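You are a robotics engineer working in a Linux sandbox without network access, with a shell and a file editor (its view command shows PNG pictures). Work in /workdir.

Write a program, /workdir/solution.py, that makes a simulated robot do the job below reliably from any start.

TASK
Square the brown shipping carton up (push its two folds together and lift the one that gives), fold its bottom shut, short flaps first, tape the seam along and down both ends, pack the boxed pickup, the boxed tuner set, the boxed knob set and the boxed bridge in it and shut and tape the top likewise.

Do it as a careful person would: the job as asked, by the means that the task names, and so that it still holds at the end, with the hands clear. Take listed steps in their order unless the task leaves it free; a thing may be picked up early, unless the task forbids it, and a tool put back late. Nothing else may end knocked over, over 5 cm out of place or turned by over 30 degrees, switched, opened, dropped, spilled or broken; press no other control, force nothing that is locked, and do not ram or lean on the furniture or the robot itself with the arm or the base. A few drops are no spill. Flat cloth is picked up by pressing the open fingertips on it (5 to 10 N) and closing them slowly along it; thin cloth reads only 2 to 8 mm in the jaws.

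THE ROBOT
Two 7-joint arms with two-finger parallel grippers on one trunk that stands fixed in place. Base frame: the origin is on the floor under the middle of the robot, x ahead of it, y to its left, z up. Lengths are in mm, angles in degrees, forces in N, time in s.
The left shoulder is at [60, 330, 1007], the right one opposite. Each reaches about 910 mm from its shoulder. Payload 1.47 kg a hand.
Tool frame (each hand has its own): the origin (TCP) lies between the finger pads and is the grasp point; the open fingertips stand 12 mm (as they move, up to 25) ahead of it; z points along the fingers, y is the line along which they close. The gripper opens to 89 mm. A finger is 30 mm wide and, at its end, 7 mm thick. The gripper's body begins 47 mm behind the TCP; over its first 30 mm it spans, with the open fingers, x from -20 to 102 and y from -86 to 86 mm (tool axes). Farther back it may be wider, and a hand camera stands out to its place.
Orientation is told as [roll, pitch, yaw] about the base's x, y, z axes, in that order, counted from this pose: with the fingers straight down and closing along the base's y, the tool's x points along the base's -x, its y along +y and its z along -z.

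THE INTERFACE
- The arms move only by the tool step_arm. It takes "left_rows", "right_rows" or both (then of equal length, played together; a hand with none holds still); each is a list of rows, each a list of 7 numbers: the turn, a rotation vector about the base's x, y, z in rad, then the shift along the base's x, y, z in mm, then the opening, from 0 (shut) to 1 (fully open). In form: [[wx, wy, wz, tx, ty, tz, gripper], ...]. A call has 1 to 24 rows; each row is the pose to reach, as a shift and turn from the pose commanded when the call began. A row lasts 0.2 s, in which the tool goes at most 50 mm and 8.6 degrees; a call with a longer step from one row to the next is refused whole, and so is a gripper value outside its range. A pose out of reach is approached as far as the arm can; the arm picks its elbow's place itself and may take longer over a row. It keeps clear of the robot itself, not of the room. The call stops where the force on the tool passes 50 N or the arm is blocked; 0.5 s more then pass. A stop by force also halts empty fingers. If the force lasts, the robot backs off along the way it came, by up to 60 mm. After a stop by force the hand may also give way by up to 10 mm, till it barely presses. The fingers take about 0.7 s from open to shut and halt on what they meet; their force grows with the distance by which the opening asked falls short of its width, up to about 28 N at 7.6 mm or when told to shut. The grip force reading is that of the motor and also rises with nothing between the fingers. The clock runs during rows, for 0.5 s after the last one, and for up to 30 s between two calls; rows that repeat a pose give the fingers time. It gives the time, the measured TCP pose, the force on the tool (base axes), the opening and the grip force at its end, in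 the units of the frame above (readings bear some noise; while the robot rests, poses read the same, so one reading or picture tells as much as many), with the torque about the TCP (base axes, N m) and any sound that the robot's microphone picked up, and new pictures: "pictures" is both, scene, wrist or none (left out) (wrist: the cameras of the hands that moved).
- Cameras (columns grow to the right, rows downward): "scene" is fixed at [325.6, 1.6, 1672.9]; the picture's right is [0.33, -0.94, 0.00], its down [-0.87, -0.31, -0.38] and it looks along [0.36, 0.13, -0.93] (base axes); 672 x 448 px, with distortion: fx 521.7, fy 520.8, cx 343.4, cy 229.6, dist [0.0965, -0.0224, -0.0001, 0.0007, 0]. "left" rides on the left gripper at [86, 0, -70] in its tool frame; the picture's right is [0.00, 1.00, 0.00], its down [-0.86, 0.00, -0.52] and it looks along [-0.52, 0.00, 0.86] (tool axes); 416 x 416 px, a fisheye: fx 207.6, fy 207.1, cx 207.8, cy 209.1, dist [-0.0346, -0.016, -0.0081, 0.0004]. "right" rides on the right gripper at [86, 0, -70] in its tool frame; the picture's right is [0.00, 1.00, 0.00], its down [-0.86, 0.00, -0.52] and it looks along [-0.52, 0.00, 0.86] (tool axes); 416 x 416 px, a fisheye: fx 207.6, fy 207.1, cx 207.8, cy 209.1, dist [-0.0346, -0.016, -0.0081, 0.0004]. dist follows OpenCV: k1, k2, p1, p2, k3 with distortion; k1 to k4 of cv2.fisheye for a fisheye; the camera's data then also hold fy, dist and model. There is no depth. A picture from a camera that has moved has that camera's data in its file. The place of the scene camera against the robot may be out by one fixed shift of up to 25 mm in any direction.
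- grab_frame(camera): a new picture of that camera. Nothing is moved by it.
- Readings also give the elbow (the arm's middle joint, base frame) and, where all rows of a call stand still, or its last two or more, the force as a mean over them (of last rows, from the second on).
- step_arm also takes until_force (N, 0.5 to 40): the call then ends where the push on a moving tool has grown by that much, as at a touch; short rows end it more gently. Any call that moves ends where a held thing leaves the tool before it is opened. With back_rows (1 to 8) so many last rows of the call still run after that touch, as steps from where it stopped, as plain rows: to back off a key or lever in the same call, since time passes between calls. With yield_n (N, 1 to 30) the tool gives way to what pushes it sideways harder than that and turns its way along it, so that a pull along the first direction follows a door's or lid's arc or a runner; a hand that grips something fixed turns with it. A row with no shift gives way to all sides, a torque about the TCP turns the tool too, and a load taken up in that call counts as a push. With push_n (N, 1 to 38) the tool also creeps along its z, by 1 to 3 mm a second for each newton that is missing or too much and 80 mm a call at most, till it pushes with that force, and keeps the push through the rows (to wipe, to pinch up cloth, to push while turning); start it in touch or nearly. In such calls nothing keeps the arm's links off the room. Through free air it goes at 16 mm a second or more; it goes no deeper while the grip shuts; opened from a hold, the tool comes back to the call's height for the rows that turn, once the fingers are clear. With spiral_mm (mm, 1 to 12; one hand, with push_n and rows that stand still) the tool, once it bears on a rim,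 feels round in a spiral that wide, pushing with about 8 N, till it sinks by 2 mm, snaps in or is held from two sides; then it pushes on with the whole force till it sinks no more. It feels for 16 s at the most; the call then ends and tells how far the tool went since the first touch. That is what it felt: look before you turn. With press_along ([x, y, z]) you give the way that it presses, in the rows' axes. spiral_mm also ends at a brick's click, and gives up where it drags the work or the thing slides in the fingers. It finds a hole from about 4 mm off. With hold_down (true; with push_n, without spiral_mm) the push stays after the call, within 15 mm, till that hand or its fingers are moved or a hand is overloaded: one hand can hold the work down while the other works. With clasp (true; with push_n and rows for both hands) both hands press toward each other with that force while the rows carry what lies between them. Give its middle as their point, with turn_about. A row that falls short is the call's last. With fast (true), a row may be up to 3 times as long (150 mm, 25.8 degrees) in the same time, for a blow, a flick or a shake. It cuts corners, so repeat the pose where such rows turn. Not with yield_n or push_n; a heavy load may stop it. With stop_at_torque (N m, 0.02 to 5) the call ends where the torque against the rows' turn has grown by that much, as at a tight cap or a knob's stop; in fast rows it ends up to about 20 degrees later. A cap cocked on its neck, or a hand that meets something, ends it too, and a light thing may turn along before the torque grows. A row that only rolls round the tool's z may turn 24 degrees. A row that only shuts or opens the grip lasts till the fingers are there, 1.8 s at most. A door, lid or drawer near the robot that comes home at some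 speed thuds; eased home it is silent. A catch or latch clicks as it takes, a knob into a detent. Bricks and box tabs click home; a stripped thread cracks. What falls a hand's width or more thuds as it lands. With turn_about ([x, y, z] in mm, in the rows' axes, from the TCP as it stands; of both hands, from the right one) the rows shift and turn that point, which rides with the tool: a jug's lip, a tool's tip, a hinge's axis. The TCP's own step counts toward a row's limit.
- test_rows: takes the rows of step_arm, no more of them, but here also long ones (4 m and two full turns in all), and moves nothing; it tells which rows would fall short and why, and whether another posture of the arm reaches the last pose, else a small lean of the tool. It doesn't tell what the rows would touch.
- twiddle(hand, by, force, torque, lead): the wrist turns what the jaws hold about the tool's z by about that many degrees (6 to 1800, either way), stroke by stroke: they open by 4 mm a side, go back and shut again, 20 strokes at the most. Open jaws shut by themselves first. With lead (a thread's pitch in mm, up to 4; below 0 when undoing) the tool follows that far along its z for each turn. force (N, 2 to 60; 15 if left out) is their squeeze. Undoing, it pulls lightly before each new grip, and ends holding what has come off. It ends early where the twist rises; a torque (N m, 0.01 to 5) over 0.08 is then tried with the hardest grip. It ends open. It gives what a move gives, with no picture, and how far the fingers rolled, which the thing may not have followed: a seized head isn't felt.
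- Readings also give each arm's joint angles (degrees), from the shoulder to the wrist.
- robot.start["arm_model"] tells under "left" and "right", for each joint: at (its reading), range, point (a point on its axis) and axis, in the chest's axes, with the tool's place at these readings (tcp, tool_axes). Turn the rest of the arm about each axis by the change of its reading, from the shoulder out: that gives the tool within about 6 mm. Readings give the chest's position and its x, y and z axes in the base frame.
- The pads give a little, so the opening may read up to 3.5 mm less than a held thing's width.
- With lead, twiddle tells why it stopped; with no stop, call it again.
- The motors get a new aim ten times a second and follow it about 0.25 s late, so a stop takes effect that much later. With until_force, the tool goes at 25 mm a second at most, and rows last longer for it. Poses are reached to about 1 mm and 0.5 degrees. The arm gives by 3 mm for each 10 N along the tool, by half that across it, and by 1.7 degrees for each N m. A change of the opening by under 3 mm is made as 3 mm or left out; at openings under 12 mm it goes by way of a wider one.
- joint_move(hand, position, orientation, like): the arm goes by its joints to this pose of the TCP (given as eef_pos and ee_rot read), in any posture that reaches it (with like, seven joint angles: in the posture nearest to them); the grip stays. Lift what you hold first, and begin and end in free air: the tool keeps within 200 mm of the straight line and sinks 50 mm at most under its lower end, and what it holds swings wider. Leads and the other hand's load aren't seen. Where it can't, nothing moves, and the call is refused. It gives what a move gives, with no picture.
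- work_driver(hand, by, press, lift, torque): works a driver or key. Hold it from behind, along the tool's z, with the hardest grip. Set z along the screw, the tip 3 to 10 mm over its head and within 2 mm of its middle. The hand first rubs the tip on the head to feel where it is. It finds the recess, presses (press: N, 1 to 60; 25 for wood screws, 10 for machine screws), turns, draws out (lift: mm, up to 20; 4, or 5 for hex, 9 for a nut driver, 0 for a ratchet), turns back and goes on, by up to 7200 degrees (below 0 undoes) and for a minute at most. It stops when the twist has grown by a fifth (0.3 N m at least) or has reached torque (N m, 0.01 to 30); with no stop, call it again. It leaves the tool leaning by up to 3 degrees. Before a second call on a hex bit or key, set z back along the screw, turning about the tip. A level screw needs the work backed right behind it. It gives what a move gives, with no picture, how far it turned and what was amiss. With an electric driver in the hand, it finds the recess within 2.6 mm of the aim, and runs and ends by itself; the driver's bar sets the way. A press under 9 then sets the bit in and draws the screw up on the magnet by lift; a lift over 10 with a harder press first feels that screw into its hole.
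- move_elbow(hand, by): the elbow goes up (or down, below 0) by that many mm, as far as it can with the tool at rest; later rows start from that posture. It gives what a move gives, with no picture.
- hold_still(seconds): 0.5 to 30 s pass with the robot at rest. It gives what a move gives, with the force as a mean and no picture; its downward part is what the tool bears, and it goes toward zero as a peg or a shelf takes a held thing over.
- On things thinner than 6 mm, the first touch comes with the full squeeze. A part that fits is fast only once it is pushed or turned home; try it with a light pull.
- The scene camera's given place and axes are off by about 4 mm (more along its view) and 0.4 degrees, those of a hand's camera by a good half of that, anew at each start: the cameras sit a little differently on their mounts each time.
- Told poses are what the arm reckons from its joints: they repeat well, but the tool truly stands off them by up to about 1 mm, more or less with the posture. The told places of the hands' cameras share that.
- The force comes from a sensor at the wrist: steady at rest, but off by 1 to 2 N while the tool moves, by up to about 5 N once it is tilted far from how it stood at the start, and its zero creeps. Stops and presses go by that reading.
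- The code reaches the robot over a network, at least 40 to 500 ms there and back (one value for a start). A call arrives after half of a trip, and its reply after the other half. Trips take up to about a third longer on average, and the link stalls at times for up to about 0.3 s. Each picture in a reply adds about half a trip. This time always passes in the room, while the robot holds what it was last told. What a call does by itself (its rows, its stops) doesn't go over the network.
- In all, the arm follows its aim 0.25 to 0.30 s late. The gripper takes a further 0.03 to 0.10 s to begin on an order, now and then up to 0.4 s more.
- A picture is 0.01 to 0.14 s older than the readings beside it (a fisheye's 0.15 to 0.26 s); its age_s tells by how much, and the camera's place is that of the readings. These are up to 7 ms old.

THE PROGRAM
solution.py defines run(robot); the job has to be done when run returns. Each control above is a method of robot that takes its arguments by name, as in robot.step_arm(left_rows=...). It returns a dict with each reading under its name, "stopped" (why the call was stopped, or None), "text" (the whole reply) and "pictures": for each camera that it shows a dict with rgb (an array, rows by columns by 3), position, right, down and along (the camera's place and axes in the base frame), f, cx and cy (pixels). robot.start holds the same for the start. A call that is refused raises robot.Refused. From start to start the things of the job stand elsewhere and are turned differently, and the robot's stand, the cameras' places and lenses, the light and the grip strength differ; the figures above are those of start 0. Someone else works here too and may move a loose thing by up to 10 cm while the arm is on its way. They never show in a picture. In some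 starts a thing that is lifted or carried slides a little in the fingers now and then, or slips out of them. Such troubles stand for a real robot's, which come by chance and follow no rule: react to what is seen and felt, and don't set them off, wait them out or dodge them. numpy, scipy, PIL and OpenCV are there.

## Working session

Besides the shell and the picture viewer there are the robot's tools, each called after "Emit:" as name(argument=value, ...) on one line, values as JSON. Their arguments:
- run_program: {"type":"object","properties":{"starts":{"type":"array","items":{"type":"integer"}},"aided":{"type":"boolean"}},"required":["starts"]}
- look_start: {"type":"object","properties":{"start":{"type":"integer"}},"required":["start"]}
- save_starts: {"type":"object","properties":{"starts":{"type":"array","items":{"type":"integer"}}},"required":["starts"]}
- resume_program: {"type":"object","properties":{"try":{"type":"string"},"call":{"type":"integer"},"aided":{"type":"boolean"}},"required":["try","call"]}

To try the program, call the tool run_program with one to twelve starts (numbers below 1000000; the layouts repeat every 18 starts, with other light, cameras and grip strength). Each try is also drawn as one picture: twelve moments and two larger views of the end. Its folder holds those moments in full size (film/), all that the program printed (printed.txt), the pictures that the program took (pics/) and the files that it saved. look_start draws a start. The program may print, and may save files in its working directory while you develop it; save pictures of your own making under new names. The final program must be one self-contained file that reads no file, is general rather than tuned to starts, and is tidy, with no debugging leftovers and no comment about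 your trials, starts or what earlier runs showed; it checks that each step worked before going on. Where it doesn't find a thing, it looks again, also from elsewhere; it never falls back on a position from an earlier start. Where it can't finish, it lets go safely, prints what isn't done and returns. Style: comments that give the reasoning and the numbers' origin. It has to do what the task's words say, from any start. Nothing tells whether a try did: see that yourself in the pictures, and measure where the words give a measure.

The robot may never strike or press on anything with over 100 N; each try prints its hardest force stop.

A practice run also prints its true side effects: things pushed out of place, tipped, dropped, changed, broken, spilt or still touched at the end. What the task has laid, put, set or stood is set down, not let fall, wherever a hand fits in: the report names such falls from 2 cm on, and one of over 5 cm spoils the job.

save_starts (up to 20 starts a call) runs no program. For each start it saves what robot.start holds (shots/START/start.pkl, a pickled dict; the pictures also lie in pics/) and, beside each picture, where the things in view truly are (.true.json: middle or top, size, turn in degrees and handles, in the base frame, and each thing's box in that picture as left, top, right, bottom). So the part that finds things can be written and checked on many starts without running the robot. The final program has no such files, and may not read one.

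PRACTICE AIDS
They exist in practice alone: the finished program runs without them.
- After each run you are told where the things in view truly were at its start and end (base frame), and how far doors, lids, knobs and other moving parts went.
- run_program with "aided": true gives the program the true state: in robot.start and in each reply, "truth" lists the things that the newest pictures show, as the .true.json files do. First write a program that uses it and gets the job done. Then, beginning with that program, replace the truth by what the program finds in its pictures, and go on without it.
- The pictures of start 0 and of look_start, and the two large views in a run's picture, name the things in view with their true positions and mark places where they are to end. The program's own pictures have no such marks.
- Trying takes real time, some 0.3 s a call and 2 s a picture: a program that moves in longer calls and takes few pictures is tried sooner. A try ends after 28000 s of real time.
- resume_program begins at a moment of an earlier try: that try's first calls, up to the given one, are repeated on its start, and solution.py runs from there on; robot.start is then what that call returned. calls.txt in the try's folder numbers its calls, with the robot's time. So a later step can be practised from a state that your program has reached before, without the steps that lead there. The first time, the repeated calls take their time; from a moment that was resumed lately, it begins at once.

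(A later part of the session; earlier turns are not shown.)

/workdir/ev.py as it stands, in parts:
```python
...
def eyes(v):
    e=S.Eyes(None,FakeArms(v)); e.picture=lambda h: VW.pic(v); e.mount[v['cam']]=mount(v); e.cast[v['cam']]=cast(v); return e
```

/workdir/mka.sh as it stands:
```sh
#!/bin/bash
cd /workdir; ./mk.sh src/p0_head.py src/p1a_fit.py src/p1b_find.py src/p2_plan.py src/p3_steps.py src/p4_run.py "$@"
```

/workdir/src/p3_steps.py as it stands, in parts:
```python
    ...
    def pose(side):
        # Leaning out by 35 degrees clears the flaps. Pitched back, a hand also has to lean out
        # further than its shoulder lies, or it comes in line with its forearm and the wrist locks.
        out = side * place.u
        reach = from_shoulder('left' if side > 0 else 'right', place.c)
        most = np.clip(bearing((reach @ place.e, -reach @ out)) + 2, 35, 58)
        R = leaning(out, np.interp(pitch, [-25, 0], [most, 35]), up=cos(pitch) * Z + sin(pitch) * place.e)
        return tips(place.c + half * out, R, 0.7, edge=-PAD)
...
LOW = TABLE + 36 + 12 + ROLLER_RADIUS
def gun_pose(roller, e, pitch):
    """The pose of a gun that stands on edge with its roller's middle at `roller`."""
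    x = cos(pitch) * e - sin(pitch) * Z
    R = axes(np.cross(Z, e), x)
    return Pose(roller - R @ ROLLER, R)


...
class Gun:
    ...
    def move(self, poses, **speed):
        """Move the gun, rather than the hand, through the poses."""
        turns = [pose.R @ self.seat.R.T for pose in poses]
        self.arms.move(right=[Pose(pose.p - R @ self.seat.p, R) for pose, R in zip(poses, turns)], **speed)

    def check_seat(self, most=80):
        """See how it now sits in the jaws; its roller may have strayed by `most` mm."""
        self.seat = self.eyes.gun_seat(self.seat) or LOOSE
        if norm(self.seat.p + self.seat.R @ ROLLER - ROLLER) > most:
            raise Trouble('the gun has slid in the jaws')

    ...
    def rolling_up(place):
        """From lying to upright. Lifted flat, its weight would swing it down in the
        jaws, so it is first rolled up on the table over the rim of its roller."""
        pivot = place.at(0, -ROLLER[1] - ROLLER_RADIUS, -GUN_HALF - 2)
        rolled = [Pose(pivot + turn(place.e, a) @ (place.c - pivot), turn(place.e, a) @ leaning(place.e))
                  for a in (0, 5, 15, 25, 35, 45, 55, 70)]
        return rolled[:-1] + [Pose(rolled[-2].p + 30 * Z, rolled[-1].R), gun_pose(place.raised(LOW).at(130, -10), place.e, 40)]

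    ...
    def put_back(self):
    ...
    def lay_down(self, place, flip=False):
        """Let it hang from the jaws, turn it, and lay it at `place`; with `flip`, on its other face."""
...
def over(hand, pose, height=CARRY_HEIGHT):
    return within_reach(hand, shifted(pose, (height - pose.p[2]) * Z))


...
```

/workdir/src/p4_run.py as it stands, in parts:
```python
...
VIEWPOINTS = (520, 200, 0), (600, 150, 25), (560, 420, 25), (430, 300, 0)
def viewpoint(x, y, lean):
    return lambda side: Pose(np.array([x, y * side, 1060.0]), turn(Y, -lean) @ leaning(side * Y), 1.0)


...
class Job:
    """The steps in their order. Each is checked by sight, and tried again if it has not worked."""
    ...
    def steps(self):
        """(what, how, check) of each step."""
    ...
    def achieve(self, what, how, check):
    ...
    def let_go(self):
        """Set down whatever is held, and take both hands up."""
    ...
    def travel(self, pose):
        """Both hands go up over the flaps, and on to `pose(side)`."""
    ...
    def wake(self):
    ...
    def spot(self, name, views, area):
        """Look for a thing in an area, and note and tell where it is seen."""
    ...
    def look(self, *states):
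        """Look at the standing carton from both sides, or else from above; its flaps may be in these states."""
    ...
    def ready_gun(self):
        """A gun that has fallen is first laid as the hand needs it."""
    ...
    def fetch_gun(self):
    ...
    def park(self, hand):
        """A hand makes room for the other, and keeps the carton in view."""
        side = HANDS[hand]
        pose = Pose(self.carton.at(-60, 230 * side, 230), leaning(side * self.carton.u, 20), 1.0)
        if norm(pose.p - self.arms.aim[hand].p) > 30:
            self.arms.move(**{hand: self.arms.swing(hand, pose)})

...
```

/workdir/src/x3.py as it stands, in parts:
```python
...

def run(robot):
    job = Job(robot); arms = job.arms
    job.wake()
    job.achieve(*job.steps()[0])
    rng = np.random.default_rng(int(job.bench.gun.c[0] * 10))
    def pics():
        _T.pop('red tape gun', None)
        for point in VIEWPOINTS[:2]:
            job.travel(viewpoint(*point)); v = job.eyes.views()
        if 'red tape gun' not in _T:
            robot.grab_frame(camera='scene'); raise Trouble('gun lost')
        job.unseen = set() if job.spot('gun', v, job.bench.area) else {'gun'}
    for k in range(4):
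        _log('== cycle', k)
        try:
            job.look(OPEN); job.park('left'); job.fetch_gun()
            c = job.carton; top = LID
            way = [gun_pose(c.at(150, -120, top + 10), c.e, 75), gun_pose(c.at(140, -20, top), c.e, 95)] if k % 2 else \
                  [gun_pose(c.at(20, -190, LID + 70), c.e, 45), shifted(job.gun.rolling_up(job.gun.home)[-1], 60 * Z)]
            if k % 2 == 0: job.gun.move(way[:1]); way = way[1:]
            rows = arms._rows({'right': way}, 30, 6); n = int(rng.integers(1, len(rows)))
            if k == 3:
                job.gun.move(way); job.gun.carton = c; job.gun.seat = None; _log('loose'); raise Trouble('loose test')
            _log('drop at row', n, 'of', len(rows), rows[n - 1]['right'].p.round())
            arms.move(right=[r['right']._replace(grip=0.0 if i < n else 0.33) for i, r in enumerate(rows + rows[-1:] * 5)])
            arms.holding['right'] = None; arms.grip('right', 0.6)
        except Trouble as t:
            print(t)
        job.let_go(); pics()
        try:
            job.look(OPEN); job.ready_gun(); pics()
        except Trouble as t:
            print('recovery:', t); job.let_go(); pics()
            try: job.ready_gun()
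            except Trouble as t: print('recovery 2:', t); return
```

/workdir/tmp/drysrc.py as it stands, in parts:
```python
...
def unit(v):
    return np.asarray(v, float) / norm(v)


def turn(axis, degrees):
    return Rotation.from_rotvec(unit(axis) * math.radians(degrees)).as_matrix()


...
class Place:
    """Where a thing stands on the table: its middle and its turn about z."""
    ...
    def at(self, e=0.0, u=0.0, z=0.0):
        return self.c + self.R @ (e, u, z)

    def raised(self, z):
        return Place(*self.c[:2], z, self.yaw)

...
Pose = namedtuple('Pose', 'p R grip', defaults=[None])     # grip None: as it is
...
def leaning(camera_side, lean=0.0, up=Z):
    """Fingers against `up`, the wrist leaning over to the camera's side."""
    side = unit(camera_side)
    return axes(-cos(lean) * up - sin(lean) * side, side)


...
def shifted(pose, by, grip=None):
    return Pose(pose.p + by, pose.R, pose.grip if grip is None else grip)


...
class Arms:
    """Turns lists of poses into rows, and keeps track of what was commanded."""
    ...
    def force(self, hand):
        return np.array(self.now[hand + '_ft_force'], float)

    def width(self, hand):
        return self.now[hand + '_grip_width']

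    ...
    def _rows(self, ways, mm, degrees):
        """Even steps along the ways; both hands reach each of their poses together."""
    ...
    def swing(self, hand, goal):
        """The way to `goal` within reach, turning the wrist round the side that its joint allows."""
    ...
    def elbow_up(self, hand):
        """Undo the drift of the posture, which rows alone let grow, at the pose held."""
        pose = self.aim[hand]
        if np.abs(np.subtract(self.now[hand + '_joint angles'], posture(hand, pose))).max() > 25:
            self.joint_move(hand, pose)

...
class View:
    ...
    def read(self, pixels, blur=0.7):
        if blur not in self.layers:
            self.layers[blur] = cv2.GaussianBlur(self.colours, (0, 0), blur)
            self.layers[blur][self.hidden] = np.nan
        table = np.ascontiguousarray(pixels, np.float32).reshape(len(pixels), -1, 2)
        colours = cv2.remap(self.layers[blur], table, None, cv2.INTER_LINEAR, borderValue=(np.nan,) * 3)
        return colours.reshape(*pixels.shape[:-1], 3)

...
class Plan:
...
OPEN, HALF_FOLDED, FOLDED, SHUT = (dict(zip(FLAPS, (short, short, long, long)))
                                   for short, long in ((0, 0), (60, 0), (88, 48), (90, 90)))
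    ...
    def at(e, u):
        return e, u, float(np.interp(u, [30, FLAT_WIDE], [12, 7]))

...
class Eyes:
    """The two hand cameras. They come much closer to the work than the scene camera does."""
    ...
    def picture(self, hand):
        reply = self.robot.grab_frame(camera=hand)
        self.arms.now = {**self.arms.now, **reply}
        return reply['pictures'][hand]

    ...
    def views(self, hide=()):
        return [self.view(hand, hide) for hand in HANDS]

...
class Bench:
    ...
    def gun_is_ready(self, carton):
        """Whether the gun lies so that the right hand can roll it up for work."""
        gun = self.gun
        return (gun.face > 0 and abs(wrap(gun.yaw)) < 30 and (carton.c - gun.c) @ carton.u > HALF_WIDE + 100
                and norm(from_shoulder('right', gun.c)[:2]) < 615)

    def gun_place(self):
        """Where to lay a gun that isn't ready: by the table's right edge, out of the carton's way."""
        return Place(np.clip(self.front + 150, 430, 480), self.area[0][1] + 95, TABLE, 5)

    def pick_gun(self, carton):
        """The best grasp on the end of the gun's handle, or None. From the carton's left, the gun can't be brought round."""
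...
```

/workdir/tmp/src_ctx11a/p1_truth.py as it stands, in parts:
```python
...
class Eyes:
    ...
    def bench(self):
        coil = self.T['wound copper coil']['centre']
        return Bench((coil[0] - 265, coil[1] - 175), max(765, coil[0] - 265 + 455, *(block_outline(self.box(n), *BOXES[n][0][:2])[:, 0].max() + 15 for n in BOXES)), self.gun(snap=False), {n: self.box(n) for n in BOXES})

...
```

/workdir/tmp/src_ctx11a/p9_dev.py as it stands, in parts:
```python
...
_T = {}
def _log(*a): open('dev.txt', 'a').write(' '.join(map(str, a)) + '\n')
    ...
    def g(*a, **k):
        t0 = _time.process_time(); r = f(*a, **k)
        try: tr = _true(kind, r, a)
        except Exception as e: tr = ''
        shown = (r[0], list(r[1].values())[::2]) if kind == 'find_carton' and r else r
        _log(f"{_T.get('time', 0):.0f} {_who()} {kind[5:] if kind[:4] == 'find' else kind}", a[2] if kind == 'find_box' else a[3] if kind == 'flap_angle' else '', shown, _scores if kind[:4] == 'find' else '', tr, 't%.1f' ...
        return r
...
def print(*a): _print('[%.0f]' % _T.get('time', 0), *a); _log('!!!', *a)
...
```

```bash
cd /workdir && sed -i 's/place.raised(LOW).at(130, -10)/place.raised(LOW).at(105, -10)/' src/p3_steps.py && python3 - <<'E'
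s=open('/workdir/src/x3.py').read()
s=s[:s.index('def run(robot)')]+'''def run(robot):
    job = Job(robot); arms = job.arms; gun = job.gun
    job.wake()
    job.achieve(*job.steps()[0])
    rng = np.random.default_rng(int(job.bench.gun.c[0] * 10))
    def pics():
        _T.pop('red tape gun', None)
        for point in VIEWPOINTS[:3]:
            job.travel(viewpoint(*point)); v = job.eyes.views()
        if 'red tape gun' not in _T:
            robot.grab_frame(camera='scene'); raise KeyError('gun lost')
        job.unseen = set() if job.spot('gun', v, job.bench.area) else {'gun'}
    def slip(way):
        rows = arms._rows({'right': way}, 30, 6); n = int(rng.integers(1, len(rows) - 2)); m = int(rng.integers(1, 4))
        _log('slip at row', n, 'of', len(rows), 'for', m, rows[n - 1]['right'].p.round())
        arms.move(right=[r['right']._replace(grip=0.31 if n <= i < n + m else 0.0) for i, r in enumerate(rows + rows[-1:] * 2)])
    try:
      for k in range(6):
        _log('== cycle', k)
        try:
            job.look(OPEN); job.park('left'); c = job.carton
            if k == 0:
                place, grasp = job.bench.gun, job.bench.pick_gun(c)
                arms.move(right=arms.swing('right', over('right', grasp, 1040))); arms.elbow_up('right')
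                arms.move(mm=25, right=[shifted(grasp, -k * grasp.R[:, 2]) for k in (90, 50)])
                gun.grasp(grasp, place); g = job.bench.gun_place()
                gun.lay_down(Place(*g.at(rng.uniform(0, 50), rng.uniform(0, 30)), rng.uniform(-30, 10)), True)
            else:
                job.fetch_gun()
                out = [gun_pose(c.raised(LOW).at(150, -150), c.e, 75), gun_pose(c.raised(LOW).at(140, -20), c.e, 95)]
                back = [gun_pose(c.raised(LOW).at(40, -155), c.e, 45), gun.rolling_up(gun.home)[-1]]
                if k % 2:
                    slip(out); gun.carton = c; gun.check_seat(18)
                else:
                    gun.move(back[:1]); slip(back[1:]); gun.put_back()
        except Trouble as t:
            print(t)
        job.let_go(); pics()
        try:
            job.look(OPEN)
            if not job.bench.gun_is_ready(job.carton): job.ready_gun(); pics()
        except Trouble as t:
            print('recovery:', t); job.let_go(); pics()
            try: job.ready_gun()
            except Trouble as t: print('recovery 2:', t); robot.grab_frame(camera='scene'); return
    except KeyError as e: print(e)
'''
open('/workdir/src/x3.py','w').write(s)
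E
./mka.sh src/p9_dev.py src/x3.py
```

```text
built
```

Emit:
run_program(starts=[9,2,10,11], aided=true)

```text
start 9: the program ran to its end; ended at 98 s after 55 calls; force stops 0; side effects: order gun on the floor; picture: runs/048_start9/film.png
truly, at the start (base frame, mm): boxed pickup middle [624.0, 225.0, 758.0], turned -115.0 degrees; brown shipping carton inside top [450.0, 33.0, 818.0], turned -104.0 degrees; boxed tuner set middle [712.0, 43.0, 757.0], turned -86.0 degrees; boxed knob set middle [693.0, -93.0, 755.0], turned 67.0 degrees; boxed bridge middle [708.0, -205.0, 754.0], turned -69.0 degrees; brown shipping carton back wall middle [458.0, -123.0, 751.0], turned to 178.0 degrees (shut 90.0, open 0.0); brown shipping carton back bottom flap middle [371.0, -102.0, 751.0], turned to 0.0 degrees (shut 90.0, open 0.0); brown shipping carton back top flap middle [544.0, -144.0, 751.0], turned to 0.0 degrees (shut 90.0, open 0.0); brown shipping carton left bottom flap middle [417.0, 72.0, 748.0], turned to 0.0 degrees (shut 90.0, open 0.0); red tape gun middle [505.0, -347.0, 769.0], turned 0.0 degrees; brown shipping carton front bottom flap middle [407.0, 44.0, 742.0], turned to 0.0 degrees (shut 90.0, open 0.0); brown shipping carton left wall middle [500.0, 52.0, 748.0], turned to 2.0 degrees (shut 90.0, open 0.0); brown shipping carton front top flap middle [579.0, 2.0, 742.0], turned to 0.0 degrees (shut 90.0, open 0.0); brown shipping carton left top flap middle [583.0, 32.0, 748.0], turned to 0.0 degrees (shut 90.0, open 0.0); wound copper coil middle [605.0, 400.0, 746.0], turned -90.0 degrees; flat ceramic magnet middle [655.0, 400.0, 743.0], turned -90.0 degrees
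truly, at the end (base frame, mm): brown shipping carton middle [498.0, 117.0, 866.0], turned 176.0 degrees; boxed pickup middle [624.0, 225.0, 758.0], turned -115.0 degrees; brown shipping carton inside top [493.0, 40.0, 911.0], turned 176.0 degrees; boxed tuner set middle [712.0, 43.0, 757.0], turned -86.0 degrees; boxed knob set middle [693.0, -93.0, 755.0], turned 67.0 degrees; boxed bridge middle [708.0, -205.0, 754.0], turned -69.0 degrees; wound copper coil middle [605.0, 400.0, 746.0], turned -90.0 degrees; brown shipping carton front bottom flap middle [498.0, 117.0, 955.0], turned to -0.0 degrees (shut 90.0, open 0.0); flat ceramic magnet middle [655.0, 400.0, 743.0], turned -90.0 degrees; brass baseplate middle [620.0, 530.0, 749.0], turned -90.0 degrees; cream pickup cover middle [735.0, 585.0, 748.0], turned 0.0 degrees; steel pole piece middle [811.0, 416.0, 756.0], turned -90.0 degrees; steel pole piece middle [811.0, 448.0, 756.0], turned -90.0 degrees; steel pole piece middle [811.0, 384.0, 756.0], turned -90.0 degrees; steel pole piece middle [811.0, 352.0, 756.0], turned -90.0 degrees; brown shipping carton back bottom flap middle [483.0, -36.0, 955.0], turned to 0.0 degrees (shut 90.0, open 0.0)
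truly, parts that move: brown shipping carton back wall turns from 90 (shut) to 0 (open) degrees: 178 at the start, 45 to 178 on the way, 91.8 at the end; brown shipping carton back bottom flap turns from 90 (shut) to 0 (open) degrees: 0 at the start, 0 to 0 on the way, 0 at the end; brown shipping carton back top flap turns from 90 (shut) to 0 (open) degrees: 0 at the start, -0.1 to 0 on the way, -0.1 at the end; brown shipping carton left bottom flap turns from 90 (shut) to 0 (open) degrees: 0 at the start, 0 to 0 on the way, 0 at the end; brown shipping carton front bottom flap turns from 90 (shut) to 0 (open) degrees: 0 at the start, 0 to 0 on the way, -0 at the end; brown shipping carton left wall turns from 90 (shut) to 0 (open) degrees: 2 at the start, 2 to 135 on the way, 88.2 at the end; brown shipping carton front top flap turns from 90 (shut) to 0 (open) degrees: 0 at the start, 0 to 1 on the way, 1 at the end; brown shipping carton left top flap turns from 90 (shut) to 0 (open) degrees: 0 at the start, 0 to 0 on the way, 0 at the end
[68] the gun left the right hand
[98] 'gun lost'

start 2: the program ran to its end; ended at 245 s after 176 calls; force stops 0; side effects: none; picture: runs/048_start2/film.png
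truly, at the start (base frame, mm): brown shipping carton middle [476.0, -118.0, 742.0], turned -82.0 degrees; boxed pickup middle [536.0, 107.0, 758.0], turned -160.0 degrees; brown shipping carton inside top [432.0, -124.0, 818.0], turned -82.0 degrees; boxed tuner set middle [686.0, 133.0, 757.0], turned -130.0 degrees; boxed knob set middle [726.0, -194.0, 755.0], turned 38.0 degrees; boxed bridge middle [756.0, -336.0, 754.0], turned -128.0 degrees; brown shipping carton back bottom flap middle [409.0, -279.0, 751.0], turned to 0.0 degrees (shut 90.0, open 0.0); brown shipping carton back wall middle [497.0, -266.0, 751.0], turned to 178.0 degrees (shut 90.0, open 0.0); red tape gun middle [528.0, -424.0, 769.0], turned -8.0 degrees; wound copper coil middle [605.0, 300.0, 746.0], turned -90.0 degrees; flat ceramic magnet middle [655.0, 300.0, 743.0], turned -90.0 degrees; brown shipping carton back top flap middle [585.0, -254.0, 751.0], turned to 0.0 degrees (shut 90.0, open 0.0); brown shipping carton left top flap middle [556.0, -76.0, 748.0], turned to 0.0 degrees (shut 90.0, open 0.0); brown shipping carton front bottom flap middle [388.0, -130.0, 742.0], turned to 0.0 degrees (shut 90.0, open 0.0); brown shipping carton left wall middle [472.0, -88.0, 748.0], turned to 2.0 degrees (shut 90.0, open 0.0); brown shipping carton left bottom flap middle [388.0, -100.0, 748.0], turned to 0.0 degrees (shut 90.0, open 0.0)
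truly, at the end (base frame, mm): brown shipping carton middle [530.0, 7.0, 866.0], turned 179.0 degrees; boxed pickup middle [536.0, 107.0, 758.0], turned -160.0 degrees; brown shipping carton inside top [530.0, -70.0, 911.0], turned 179.0 degrees; boxed tuner set middle [686.0, 133.0, 757.0], turned -130.0 degrees; boxed knob set middle [726.0, -194.0, 755.0], turned 38.0 degrees; boxed bridge middle [756.0, -336.0, 754.0], turned -128.0 degrees; brown shipping carton back bottom flap middle [531.0, -147.0, 955.0], turned to 0.0 degrees (shut 90.0, open 0.0); brown shipping carton front bottom flap middle [530.0, 7.0, 955.0], turned to 0.0 degrees (shut 90.0, open 0.0); brown shipping carton right bottom flap middle [424.0, -69.0, 951.0], turned to 0.0 degrees (shut 90.0, open 0.0); brown shipping carton left bottom flap middle [638.0, -71.0, 951.0], turned to 0.0 degrees (shut 90.0, open 0.0); brown shipping carton back wall middle [531.0, -147.0, 866.0], turned to 89.2 degrees (shut 90.0, open 0.0); brown shipping carton right wall middle [424.0, -69.0, 866.0], turned to 90.8 degrees (shut 90.0, open 0.0); brown shipping carton left wall middle [638.0, -71.0, 866.0], turned to 90.8 degrees (shut 90.0, open 0.0); brown shipping carton back top flap middle [531.0, -146.0, 778.0], turned to 0.8 degrees (shut 90.0, open 0.0); brown shipping carton front top flap middle [530.0, 7.0, 778.0], turned to -0.1 degrees (shut 90.0, open 0.0); brown shipping carton right top flap middle [424.0, -69.0, 782.0], turned to 0.1 degrees (shut 90.0, open 0.0)
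truly, parts that move: brown shipping carton back bottom flap turns from 90 (shut) to 0 (open) degrees: 0 at the start, 0 to 0 on the way, 0 at the end; brown shipping carton back wall turns from 90 (shut) to 0 (open) degrees: 178 at the start, 45 to 178 on the way, 89.2 at the end; brown shipping carton back top flap turns from 90 (shut) to 0 (open) degrees: 0 at the start, 0 to 0.8 on the way, 0.8 at the end; brown shipping carton left top flap turns from 90 (shut) to 0 (open) degrees: 0 at the start, 0 to 0 on the way, 0 at the end; brown shipping carton front bottom flap turns from 90 (shut) to 0 (open) degrees: 0 at the start, 0 to 0 on the way, 0 at the end; brown shipping carton left wall turns from 90 (shut) to 0 (open) degrees: 2 at the start, 2 to 135 on the way, 90.8 at the end; brown shipping carton left bottom flap turns from 90 (shut) to 0 (open) degrees: 0 at the start, 0 to 0 on the way, 0 at the end; brown shipping carton front top flap turns from 90 (shut) to 0 (open) degrees: 0 at the start, -0.1 to 0.1 on the way, -0.1 at the end
[96] the gun left the right hand
[137] the gun is no longer where it was
[160] the gun is no longer where it was
[184] the gun is no longer where it was
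[206] the gun is no longer where it was
[230] the gun is no longer where it was

start 10: the program ran to its end; ended at 240 s after 175 calls; force stops 0; side effects: none; picture: runs/048_start10/film.png
truly, at the start (base frame, mm): boxed pickup middle [724.0, 174.0, 758.0], turned 34.0 degrees; brown shipping carton inside top [442.0, -9.0, 818.0], turned -81.0 degrees; boxed tuner set middle [726.0, 24.0, 757.0], turned 28.0 degrees; boxed knob set middle [686.0, -97.0, 755.0], turned -83.0 degrees; boxed bridge middle [721.0, -213.0, 754.0], turned -50.0 degrees; brown shipping carton left wall middle [481.0, 27.0, 748.0], turned to 2.0 degrees (shut 90.0, open 0.0); brown shipping carton left bottom flap middle [397.0, 14.0, 748.0], turned to 0.0 degrees (shut 90.0, open 0.0); brown shipping carton left top flap middle [565.0, 40.0, 748.0], turned to 0.0 degrees (shut 90.0, open 0.0); brown shipping carton back bottom flap middle [421.0, -164.0, 751.0], turned to 0.0 degrees (shut 90.0, open 0.0); brown shipping carton front bottom flap middle [398.0, -16.0, 742.0], turned to 0.0 degrees (shut 90.0, open 0.0); brown shipping carton front top flap middle [573.0, 11.0, 742.0], turned to 0.0 degrees (shut 90.0, open 0.0); brown shipping carton back wall middle [509.0, -151.0, 751.0], turned to 178.0 degrees (shut 90.0, open 0.0); brown shipping carton back top flap middle [597.0, -137.0, 751.0], turned to 0.0 degrees (shut 90.0, open 0.0); red tape gun middle [565.0, -370.0, 769.0], turned 6.0 degrees; wound copper coil middle [605.0, 350.0, 746.0], turned -90.0 degrees; flat ceramic magnet middle [655.0, 350.0, 743.0], turned -90.0 degrees
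truly, at the end (base frame, mm): brown shipping carton middle [499.0, 127.0, 866.0], turned 176.0 degrees; boxed pickup middle [724.0, 174.0, 758.0], turned 34.0 degrees; brown shipping carton inside top [493.0, 50.0, 911.0], turned 176.0 degrees; boxed tuner set middle [726.0, 24.0, 757.0], turned 28.0 degrees; boxed knob set middle [686.0, -97.0, 755.0], turned -83.0 degrees; boxed bridge middle [721.0, -213.0, 754.0], turned -50.0 degrees; brown shipping carton back bottom flap middle [483.0, -26.0, 955.0], turned to 0.0 degrees (shut 90.0, open 0.0); brown shipping carton front bottom flap middle [499.0, 127.0, 955.0], turned to 0.0 degrees (shut 90.0, open 0.0); brown shipping carton right bottom flap middle [384.0, 58.0, 951.0], turned to 0.0 degrees (shut 90.0, open 0.0); brown shipping carton left bottom flap middle [598.0, 42.0, 951.0], turned to 0.0 degrees (shut 90.0, open 0.0); brown shipping carton back wall middle [483.0, -26.0, 866.0], turned to 91.8 degrees (shut 90.0, open 0.0); brown shipping carton right wall middle [384.0, 58.0, 866.0], turned to 88.2 degrees (shut 90.0, open 0.0); brown shipping carton left wall middle [598.0, 42.0, 866.0], turned to 88.2 degrees (shut 90.0, open 0.0); brown shipping carton back top flap middle [483.0, -26.0, 778.0], turned to 0.0 degrees (shut 90.0, open 0.0); brown shipping carton front top flap middle [499.0, 126.0, 778.0], turned to 0.6 degrees (shut 90.0, open 0.0); brown shipping carton right top flap middle [384.0, 58.0, 782.0], turned to 0.0 degrees (shut 90.0, open 0.0)
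truly, parts that move: brown shipping carton left wall turns from 90 (shut) to 0 (open) degrees: 2 at the start, 2 to 135 on the way, 88.2 at the end; brown shipping carton left bottom flap turns from 90 (shut) to 0 (open) degrees: 0 at the start, 0 to 0 on the way, 0 at the end; brown shipping carton left top flap turns from 90 (shut) to 0 (open) degrees: 0 at the start, 0 to 0 on the way, 0 at the end; brown shipping carton back bottom flap turns from 90 (shut) to 0 (open) degrees: 0 at the start, 0 to 0 on the way, 0 at the end; brown shipping carton front bottom flap turns from 90 (shut) to 0 (open) degrees: 0 at the start, 0 to 0 on the way, 0 at the end; brown shipping carton front top flap turns from 90 (shut) to 0 (open) degrees: 0 at the start, 0 to 0.6 on the way, 0.6 at the end; brown shipping carton back wall turns from 90 (shut) to 0 (open) degrees: 178 at the start, 45 to 178 on the way, 91.8 at the end; brown shipping carton back top flap turns from 90 (shut) to 0 (open) degrees: 0 at the start, 0 to 0 on the way, 0 at the end
[84] the gun left the right hand
[123] the gun is no longer where it was
[147] the gun is no longer where it was
[172] the gun is no longer where it was
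[197] the gun is no longer where it was
[224] the gun is no longer where it was

start 11: the program ran to its end; ended at 116 s after 66 calls; force stops 0; side effects: order gun on the floor; picture: runs/048_start11/film.png
truly, at the start (base frame, mm): boxed pickup middle [640.0, 157.0, 758.0], turned 39.0 degrees; brown shipping carton inside top [508.0, -37.0, 818.0], turned -83.0 degrees; boxed tuner set middle [772.0, 50.0, 757.0], turned 0.0 degrees; boxed knob set middle [758.0, -42.0, 755.0], turned 152.0 degrees; boxed bridge middle [770.0, -293.0, 754.0], turned 107.0 degrees; brown shipping carton back bottom flap middle [484.0, -191.0, 751.0], turned to 0.0 degrees (shut 90.0, open 0.0); brown shipping carton back wall middle [572.0, -180.0, 751.0], turned to 178.0 degrees (shut 90.0, open 0.0); brown shipping carton left bottom flap middle [464.0, -12.0, 748.0], turned to 0.0 degrees (shut 90.0, open 0.0); red tape gun middle [556.0, -345.0, 769.0], turned -8.0 degrees; brown shipping carton front bottom flap middle [464.0, -43.0, 742.0], turned to 0.0 degrees (shut 90.0, open 0.0); brown shipping carton left wall middle [548.0, -1.0, 748.0], turned to 2.0 degrees (shut 90.0, open 0.0); brown shipping carton left top flap middle [632.0, 10.0, 748.0], turned to 0.0 degrees (shut 90.0, open 0.0); brown shipping carton back top flap middle [660.0, -168.0, 751.0], turned to 0.0 degrees (shut 90.0, open 0.0); wound copper coil middle [655.0, 350.0, 746.0], turned -90.0 degrees; brown shipping carton front top flap middle [640.0, -20.0, 742.0], turned to 0.0 degrees (shut 90.0, open 0.0); flat ceramic magnet middle [705.0, 350.0, 743.0], turned -90.0 degrees
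truly, at the end (base frame, mm): brown shipping carton middle [516.0, 55.0, 866.0], turned 168.0 degrees; boxed pickup middle [640.0, 157.0, 758.0], turned 39.0 degrees; brown shipping carton inside top [501.0, -20.0, 911.0], turned 168.0 degrees; boxed tuner set middle [772.0, 50.0, 757.0], turned 0.0 degrees; boxed knob set middle [758.0, -42.0, 755.0], turned 152.0 degrees; boxed bridge middle [770.0, -293.0, 754.0], turned 107.0 degrees; wound copper coil middle [655.0, 350.0, 746.0], turned -90.0 degrees; brass baseplate middle [670.0, 480.0, 749.0], turned -90.0 degrees; brown shipping carton back bottom flap middle [485.0, -95.0, 955.0], turned to 0.0 degrees (shut 90.0, open 0.0); flat ceramic magnet middle [705.0, 350.0, 743.0], turned -90.0 degrees; brown shipping carton front bottom flap middle [516.0, 55.0, 955.0], turned to 0.0 degrees (shut 90.0, open 0.0); brown shipping carton back wall middle [485.0, -95.0, 866.0], turned to 90.3 degrees (shut 90.0, open 0.0); brown shipping carton left bottom flap middle [605.0, -41.0, 951.0], turned to 0.3 degrees (shut 90.0, open 0.0); cream pickup cover middle [785.0, 535.0, 748.0], turned 0.0 degrees; brown shipping carton left wall middle [605.0, -41.0, 866.0], turned to 89.7 degrees (shut 90.0, open 0.0); steel pole piece middle [861.0, 398.0, 756.0], turned -90.0 degrees
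truly, parts that move: brown shipping carton back bottom flap turns from 90 (shut) to 0 (open) degrees: 0 at the start, 0 to 0 on the way, 0 at the end; brown shipping carton back wall turns from 90 (shut) to 0 (open) degrees: 178 at the start, 45 to 178 on the way, 90.3 at the end; brown shipping carton left bottom flap turns from 90 (shut) to 0 (open) degrees: 0 at the start, 0 to 0.3 on the way, 0.3 at the end; brown shipping carton front bottom flap turns from 90 (shut) to 0 (open) degrees: 0 at the start, 0 to 0 on the way, 0 at the end; brown shipping carton left wall turns from 90 (shut) to 0 (open) degrees: 2 at the start, 2 to 135 on the way, 89.7 at the end; brown shipping carton left top flap turns from 90 (shut) to 0 (open) degrees: 0 at the start, 0 to 0 on the way, 0 at the end; brown shipping carton back top flap turns from 90 (shut) to 0 (open) degrees: 0 at the start, 0 to 0 on the way, -0 at the end; brown shipping carton front top flap turns from 90 (shut) to 0 (open) degrees: 0 at the start, 0 to 0.2 on the way, 0.2 at the end
[90] the gun left the right hand
[116] 'gun lost'
```

```bash
cd /workdir && for s in 9 2 10 11; do echo "-- $s"; grep -E "ready_gun|run:|grasp:|lay_down|bring_to" runs/048_start$s/moves.txt | head -14 | cut -c1-200; grep "TRUE" runs/048_start$s/dev.txt | sed -n 2,3p; done
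```

```text
-- 9
75.0 run:2220 |r 373 -366 1040 F -0.2 -0.4 0.6 w53/0 q 27 -37 -26 134 -15 80 8  
79.1 run:2221 |r 373 -365 819 F 0.1 -0.2 0.3 w53/0 q -6 -14 -1 159 -0 34 -7  
81.8 grasp:1444 |r 373 -365 768 F -0.1 -0.1 0.2 w53/0 q -6 -3 -1 161 -0 22 -7  
83.0 grasp:1446 |r 373 -365 768 F -0.3 -0.4 0.0 w22/28 q -6 -3 -1 161 -0 22 -7  
86.7 lay_down:1506 |r 373 -365 1076 F -0.3 -0.1 0.2 w0/21 q -5 -32 -1 128 -0 84 -6  stopped in row 16 (right hand): the held thing left the tool; the commanded
-- 2
101.9 run:2220 |r 395 -424 1040 F 0.3 0.1 -0.2 w53/0 q 14 -28 -24 129 -11 78 3  
105.9 run:2221 |r 395 -424 818 F 0.0 0.0 -0.2 w53/0 q -16 -7 0 153 -0 34 -8  
108.5 grasp:1444 |r 395 -424 768 F 0.2 -0.2 0.0 w53/0 q -16 2 -0 154 -1 23 -8  
109.7 grasp:1446 |r 395 -424 768 F 0.1 -1.0 -0.3 w22/28 q -16 2 -0 154 -0 23 -8  
113.3 lay_down:1506 |r 395 -424 1071 F 0.5 -0.1 -0.7 w0/23 q -15 -26 -1 124 -0 81 -8  stopped in row 16 (right hand): the held thing left the tool; the commanded
   TRUE gun (485, -436) turned -7 face 1 tilt 0 z 769.0 769.0
   TRUE gun (345, -199) turned -65 face -1 tilt 90 z 789.0 772.0
-- 10
91.0 run:2220 |r 436 -403 1040 F 0.0 -0.3 -0.6 w53/0 q 15 -20 -22 123 -8 76 -11  
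95.0 run:2221 |r 436 -403 818 F 0.1 -0.3 -0.2 w53/0 q -10 -1 -1 146 -0 35 -18  
97.6 grasp:1444 |r 436 -402 768 F 0.1 -0.2 -0.2 w53/0 q -10 7 -1 147 0 25 -18  
98.9 grasp:1446 |r 436 -402 768 F 0.6 -1.3 0.9 w22/24 q -10 7 -1 147 0 25 -18  
102.5 lay_down:1506 |r 435 -402 1070 F -0.1 -0.3 0.0 w0/17 q -9 -19 -2 119 -1 80 -18  stopped in row 16 (right hand): the held thing left the tool; the commanded
   TRUE gun (526, -392) turned 7 face 1 tilt 0 z 769.0 769.0
   TRUE gun (359, -246) turned -63 face -1 tilt 90 z 789.0 772.0
-- 11
96.8 run:2220 |r 423 -345 1040 F 0.1 0.0 -0.1 w53/0 q 20 -24 -18 127 -8 76 12  
99.4 run:2221 |r 424 -346 818 F 0.2 -0.4 -0.3 w53/0 q 20 -5 -22 150 -3 35 8  
102.0 grasp:1444 |r 423 -345 767 F 0.0 -0.4 -0.3 w53/0 q 20 5 -21 151 4 24 2  
103.2 grasp:1446 |r 423 -345 768 F -0.6 -0.2 -0.3 w22/23 q 20 5 -21 151 4 24 2  
106.8 lay_down:1506 |r 423 -346 1067 F 0.2 -0.5 0.0 w0/19 q 20 -24 -18 123 -7 80 12  stopped in row 16 (right hand): the held thing left the tool; the commanded
   TRUE gun (513, -357) turned -7 face 1 tilt 0 z 769.0 769.0
```

```bash
cd /workdir && grep -n "8[1-7]\.[0-9] s" runs/048_start9/calls.txt; cat > src/x4.py <<'E'


def run(robot):
    arms = Arms(robot); eyes = Eyes(robot, arms)
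    p = arms.aim['right'].p
    arms.move(left=arms.swing('left', Pose(p + (130, 230, 150), turn(X, -45) @ leaning(Y), 1.0)))
    arms.sent['right'] = arms.aim['right'] = arms.aim['right']._replace(grip=0.0)
    for k in range(7):
        arms.move(mm=20, right=shifted(arms.aim['right'], 44 * Z))
        eyes.picture('left'); t = _T['red tape gun']; q = arms.pose('right').p
        C, H = np.array(t['centre']), np.array(t['handles'][0]); d = unit((C - H) * (1, 0, 1))
        print(k, q.round(), 'grip along', round((q - H) @ d - 52), 'across', round(np.cross(d, q - H)[1]), 'pitch', round(math.degrees(math.asin(-d[2]))), t['tilt'],
              arms.width('right'), arms.force('right'), arms.now['right_ft_torque'])
E
./mka.sh src/p9_dev.py src/x4.py
```

```text
41:41 81.8 s step_arm
42:42 83.0 s step_arm
43:43 86.7 s step_arm
built
```

Emit:
resume_program(try="048_start9", call=42, aided=true)

```text
start 9: the program ran to its end; ended at 97 s after 15 calls; force stops 0; side effects: order front bottom is still touched; order gun is still touched; picture: runs/049_start9/film.png
truly, at the start (base frame, mm): boxed pickup middle [624.0, 225.0, 758.0], turned -115.0 degrees; brown shipping carton inside top [450.0, 33.0, 818.0], turned -104.0 degrees; boxed tuner set middle [712.0, 43.0, 757.0], turned -86.0 degrees; boxed knob set middle [693.0, -93.0, 755.0], turned 67.0 degrees; boxed bridge middle [708.0, -205.0, 754.0], turned -69.0 degrees; brown shipping carton back wall middle [458.0, -123.0, 751.0], turned to 178.0 degrees (shut 90.0, open 0.0); brown shipping carton back bottom flap middle [371.0, -102.0, 751.0], turned to 0.0 degrees (shut 90.0, open 0.0); brown shipping carton back top flap middle [544.0, -144.0, 751.0], turned to 0.0 degrees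 (shut 90.0, open 0.0); brown shipping carton left bottom flap middle [417.0, 72.0, 748.0], turned to 0.0 degrees (shut 90.0, open 0.0); red tape gun middle [505.0, -347.0, 769.0], turned 0.0 degrees; brown shipping carton front bottom flap middle [407.0, 44.0, 742.0], turned to 0.0 degrees (shut 90.0, open 0.0); brown shipping carton left wall middle [500.0, 52.0, 748.0], turned to 2.0 degrees (shut 90.0, open 0.0); brown shipping carton front top flap middle [579.0, 2.0, 742.0], turned to 0.0 degrees (shut 90.0, open 0.0); brown shipping carton left top flap middle [583.0, 32.0, 748.0], turned to 0.0 degrees (shut 90.0, open 0.0); wound copper coil middle [605.0, 400.0, 746.0], turned -90.0 degrees; flat ceramic magnet middle [655.0, 400.0, 743.0], turned -90.0 degrees
truly, at the end (base frame, mm): brown shipping carton middle [508.0, -27.0, 864.0], turned -179.0 degrees; boxed pickup middle [624.0, 225.0, 758.0], turned -115.0 degrees; brown shipping carton inside top [508.0, -104.0, 910.0], turned -179.0 degrees; boxed tuner set middle [712.0, 43.0, 757.0], turned -86.0 degrees; boxed knob set middle [693.0, -93.0, 755.0], turned 67.0 degrees; boxed bridge middle [708.0, -205.0, 754.0], turned -69.0 degrees; brown shipping carton back bottom flap middle [474.0, -176.0, 955.0], turned to -0.0 degrees (shut 90.0, open 0.0); brown shipping carton back wall middle [474.0, -177.0, 866.0], turned to 103.8 degrees (shut 90.0, open 0.0); brown shipping carton left bottom flap middle [597.0, -101.0, 950.0], turned to 0.0 degrees (shut 90.0, open 0.0); brown shipping carton front bottom flap middle [508.0, -29.0, 953.0], turned to 4.0 degrees (shut 90.0, open 0.0); brown shipping carton left wall middle [597.0, -102.0, 865.0], turned to 76.2 degrees (shut 90.0, open 0.0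); brown shipping carton right bottom flap middle [384.0, -102.0, 950.0], turned to 0.0 degrees (shut 90.0, open 0.0); brown shipping carton right wall middle [384.0, -103.0, 865.0], turned to 76.2 degrees (shut 90.0, open 0.0); brown shipping carton back top flap middle [474.0, -173.0, 778.0], turned to 8.1 degrees (shut 90.0, open 0.0); red tape gun middle [501.0, -346.0, 1025.0], turned 1.0 degrees; brown shipping carton left top flap middle [597.0, -103.0, 780.0], turned to 0.0 degrees (shut 90.0, open 0.0)
truly, parts that move: brown shipping carton back wall turns from 90 (shut) to 0 (open) degrees: 178 at the start, 45 to 178 on the way, 103.8 at the end; brown shipping carton back bottom flap turns from 90 (shut) to 0 (open) degrees: 0 at the start, 0 to 0 on the way, -0 at the end; brown shipping carton back top flap turns from 90 (shut) to 0 (open) degrees: 0 at the start, -0.1 to 8.1 on the way, 8.1 at the end; brown shipping carton left bottom flap turns from 90 (shut) to 0 (open) degrees: 0 at the start, 0 to 0 on the way, 0 at the end; brown shipping carton front bottom flap turns from 90 (shut) to 0 (open) degrees: 0 at the start, 0 to 4.1 on the way, 4 at the end; brown shipping carton left wall turns from 90 (shut) to 0 (open) degrees: 2 at the start, 2 to 135 on the way, 76.2 at the end; brown shipping carton front top flap turns from 90 (shut) to 0 (open) degrees: 0 at the start, -15.6 to 1 on the way, -15.6 at the end; brown shipping carton left top flap turns from 90 (shut) to 0 (open) degrees: 0 at the start, 0 to 0 on the way, 0 at the end
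[87] 0 [ 373. -366.  813.] grip along -93 across 1 pitch 9 9 21.8 [ 0.   0.1 -3.6] [-0.1, 0.55, 0.01]
[89] 1 [ 373. -366.  857.] grip along -95 across 4 pitch 19 19 22.1 [-0.6  0.1 -2. ] [-0.09, 0.18, 0.05]
[90] 2 [ 372. -365.  901.] grip along -96 across 4 pitch 22 22 22.1 [ 0.2  0.1 -3.9] [-0.11, 0.64, -0.02]
[92] 3 [ 373. -365.  944.] grip along -96 across 3 pitch 22 22 22.1 [-0.2  0.  -4.1] [-0.09, 0.6, -0.01]
[94] 4 [ 373. -366.  989.] grip along -96 across 4 pitch 23 22 22.1 [-0.1 -0.1 -4.2] [-0.09, 0.62, -0.01]
[95] 5 [ 373. -365. 1033.] grip along -96 across 3 pitch 23 23 22.1 [-0.4  0.1 -4.3] [-0.12, 0.56, -0.01]
[97] 6 [ 373. -365. 1076.] grip along -97 across 4 pitch 24 23 22.1 [-0.1 -0.2 -4.1] [-0.08, 0.61, 0.0]
```

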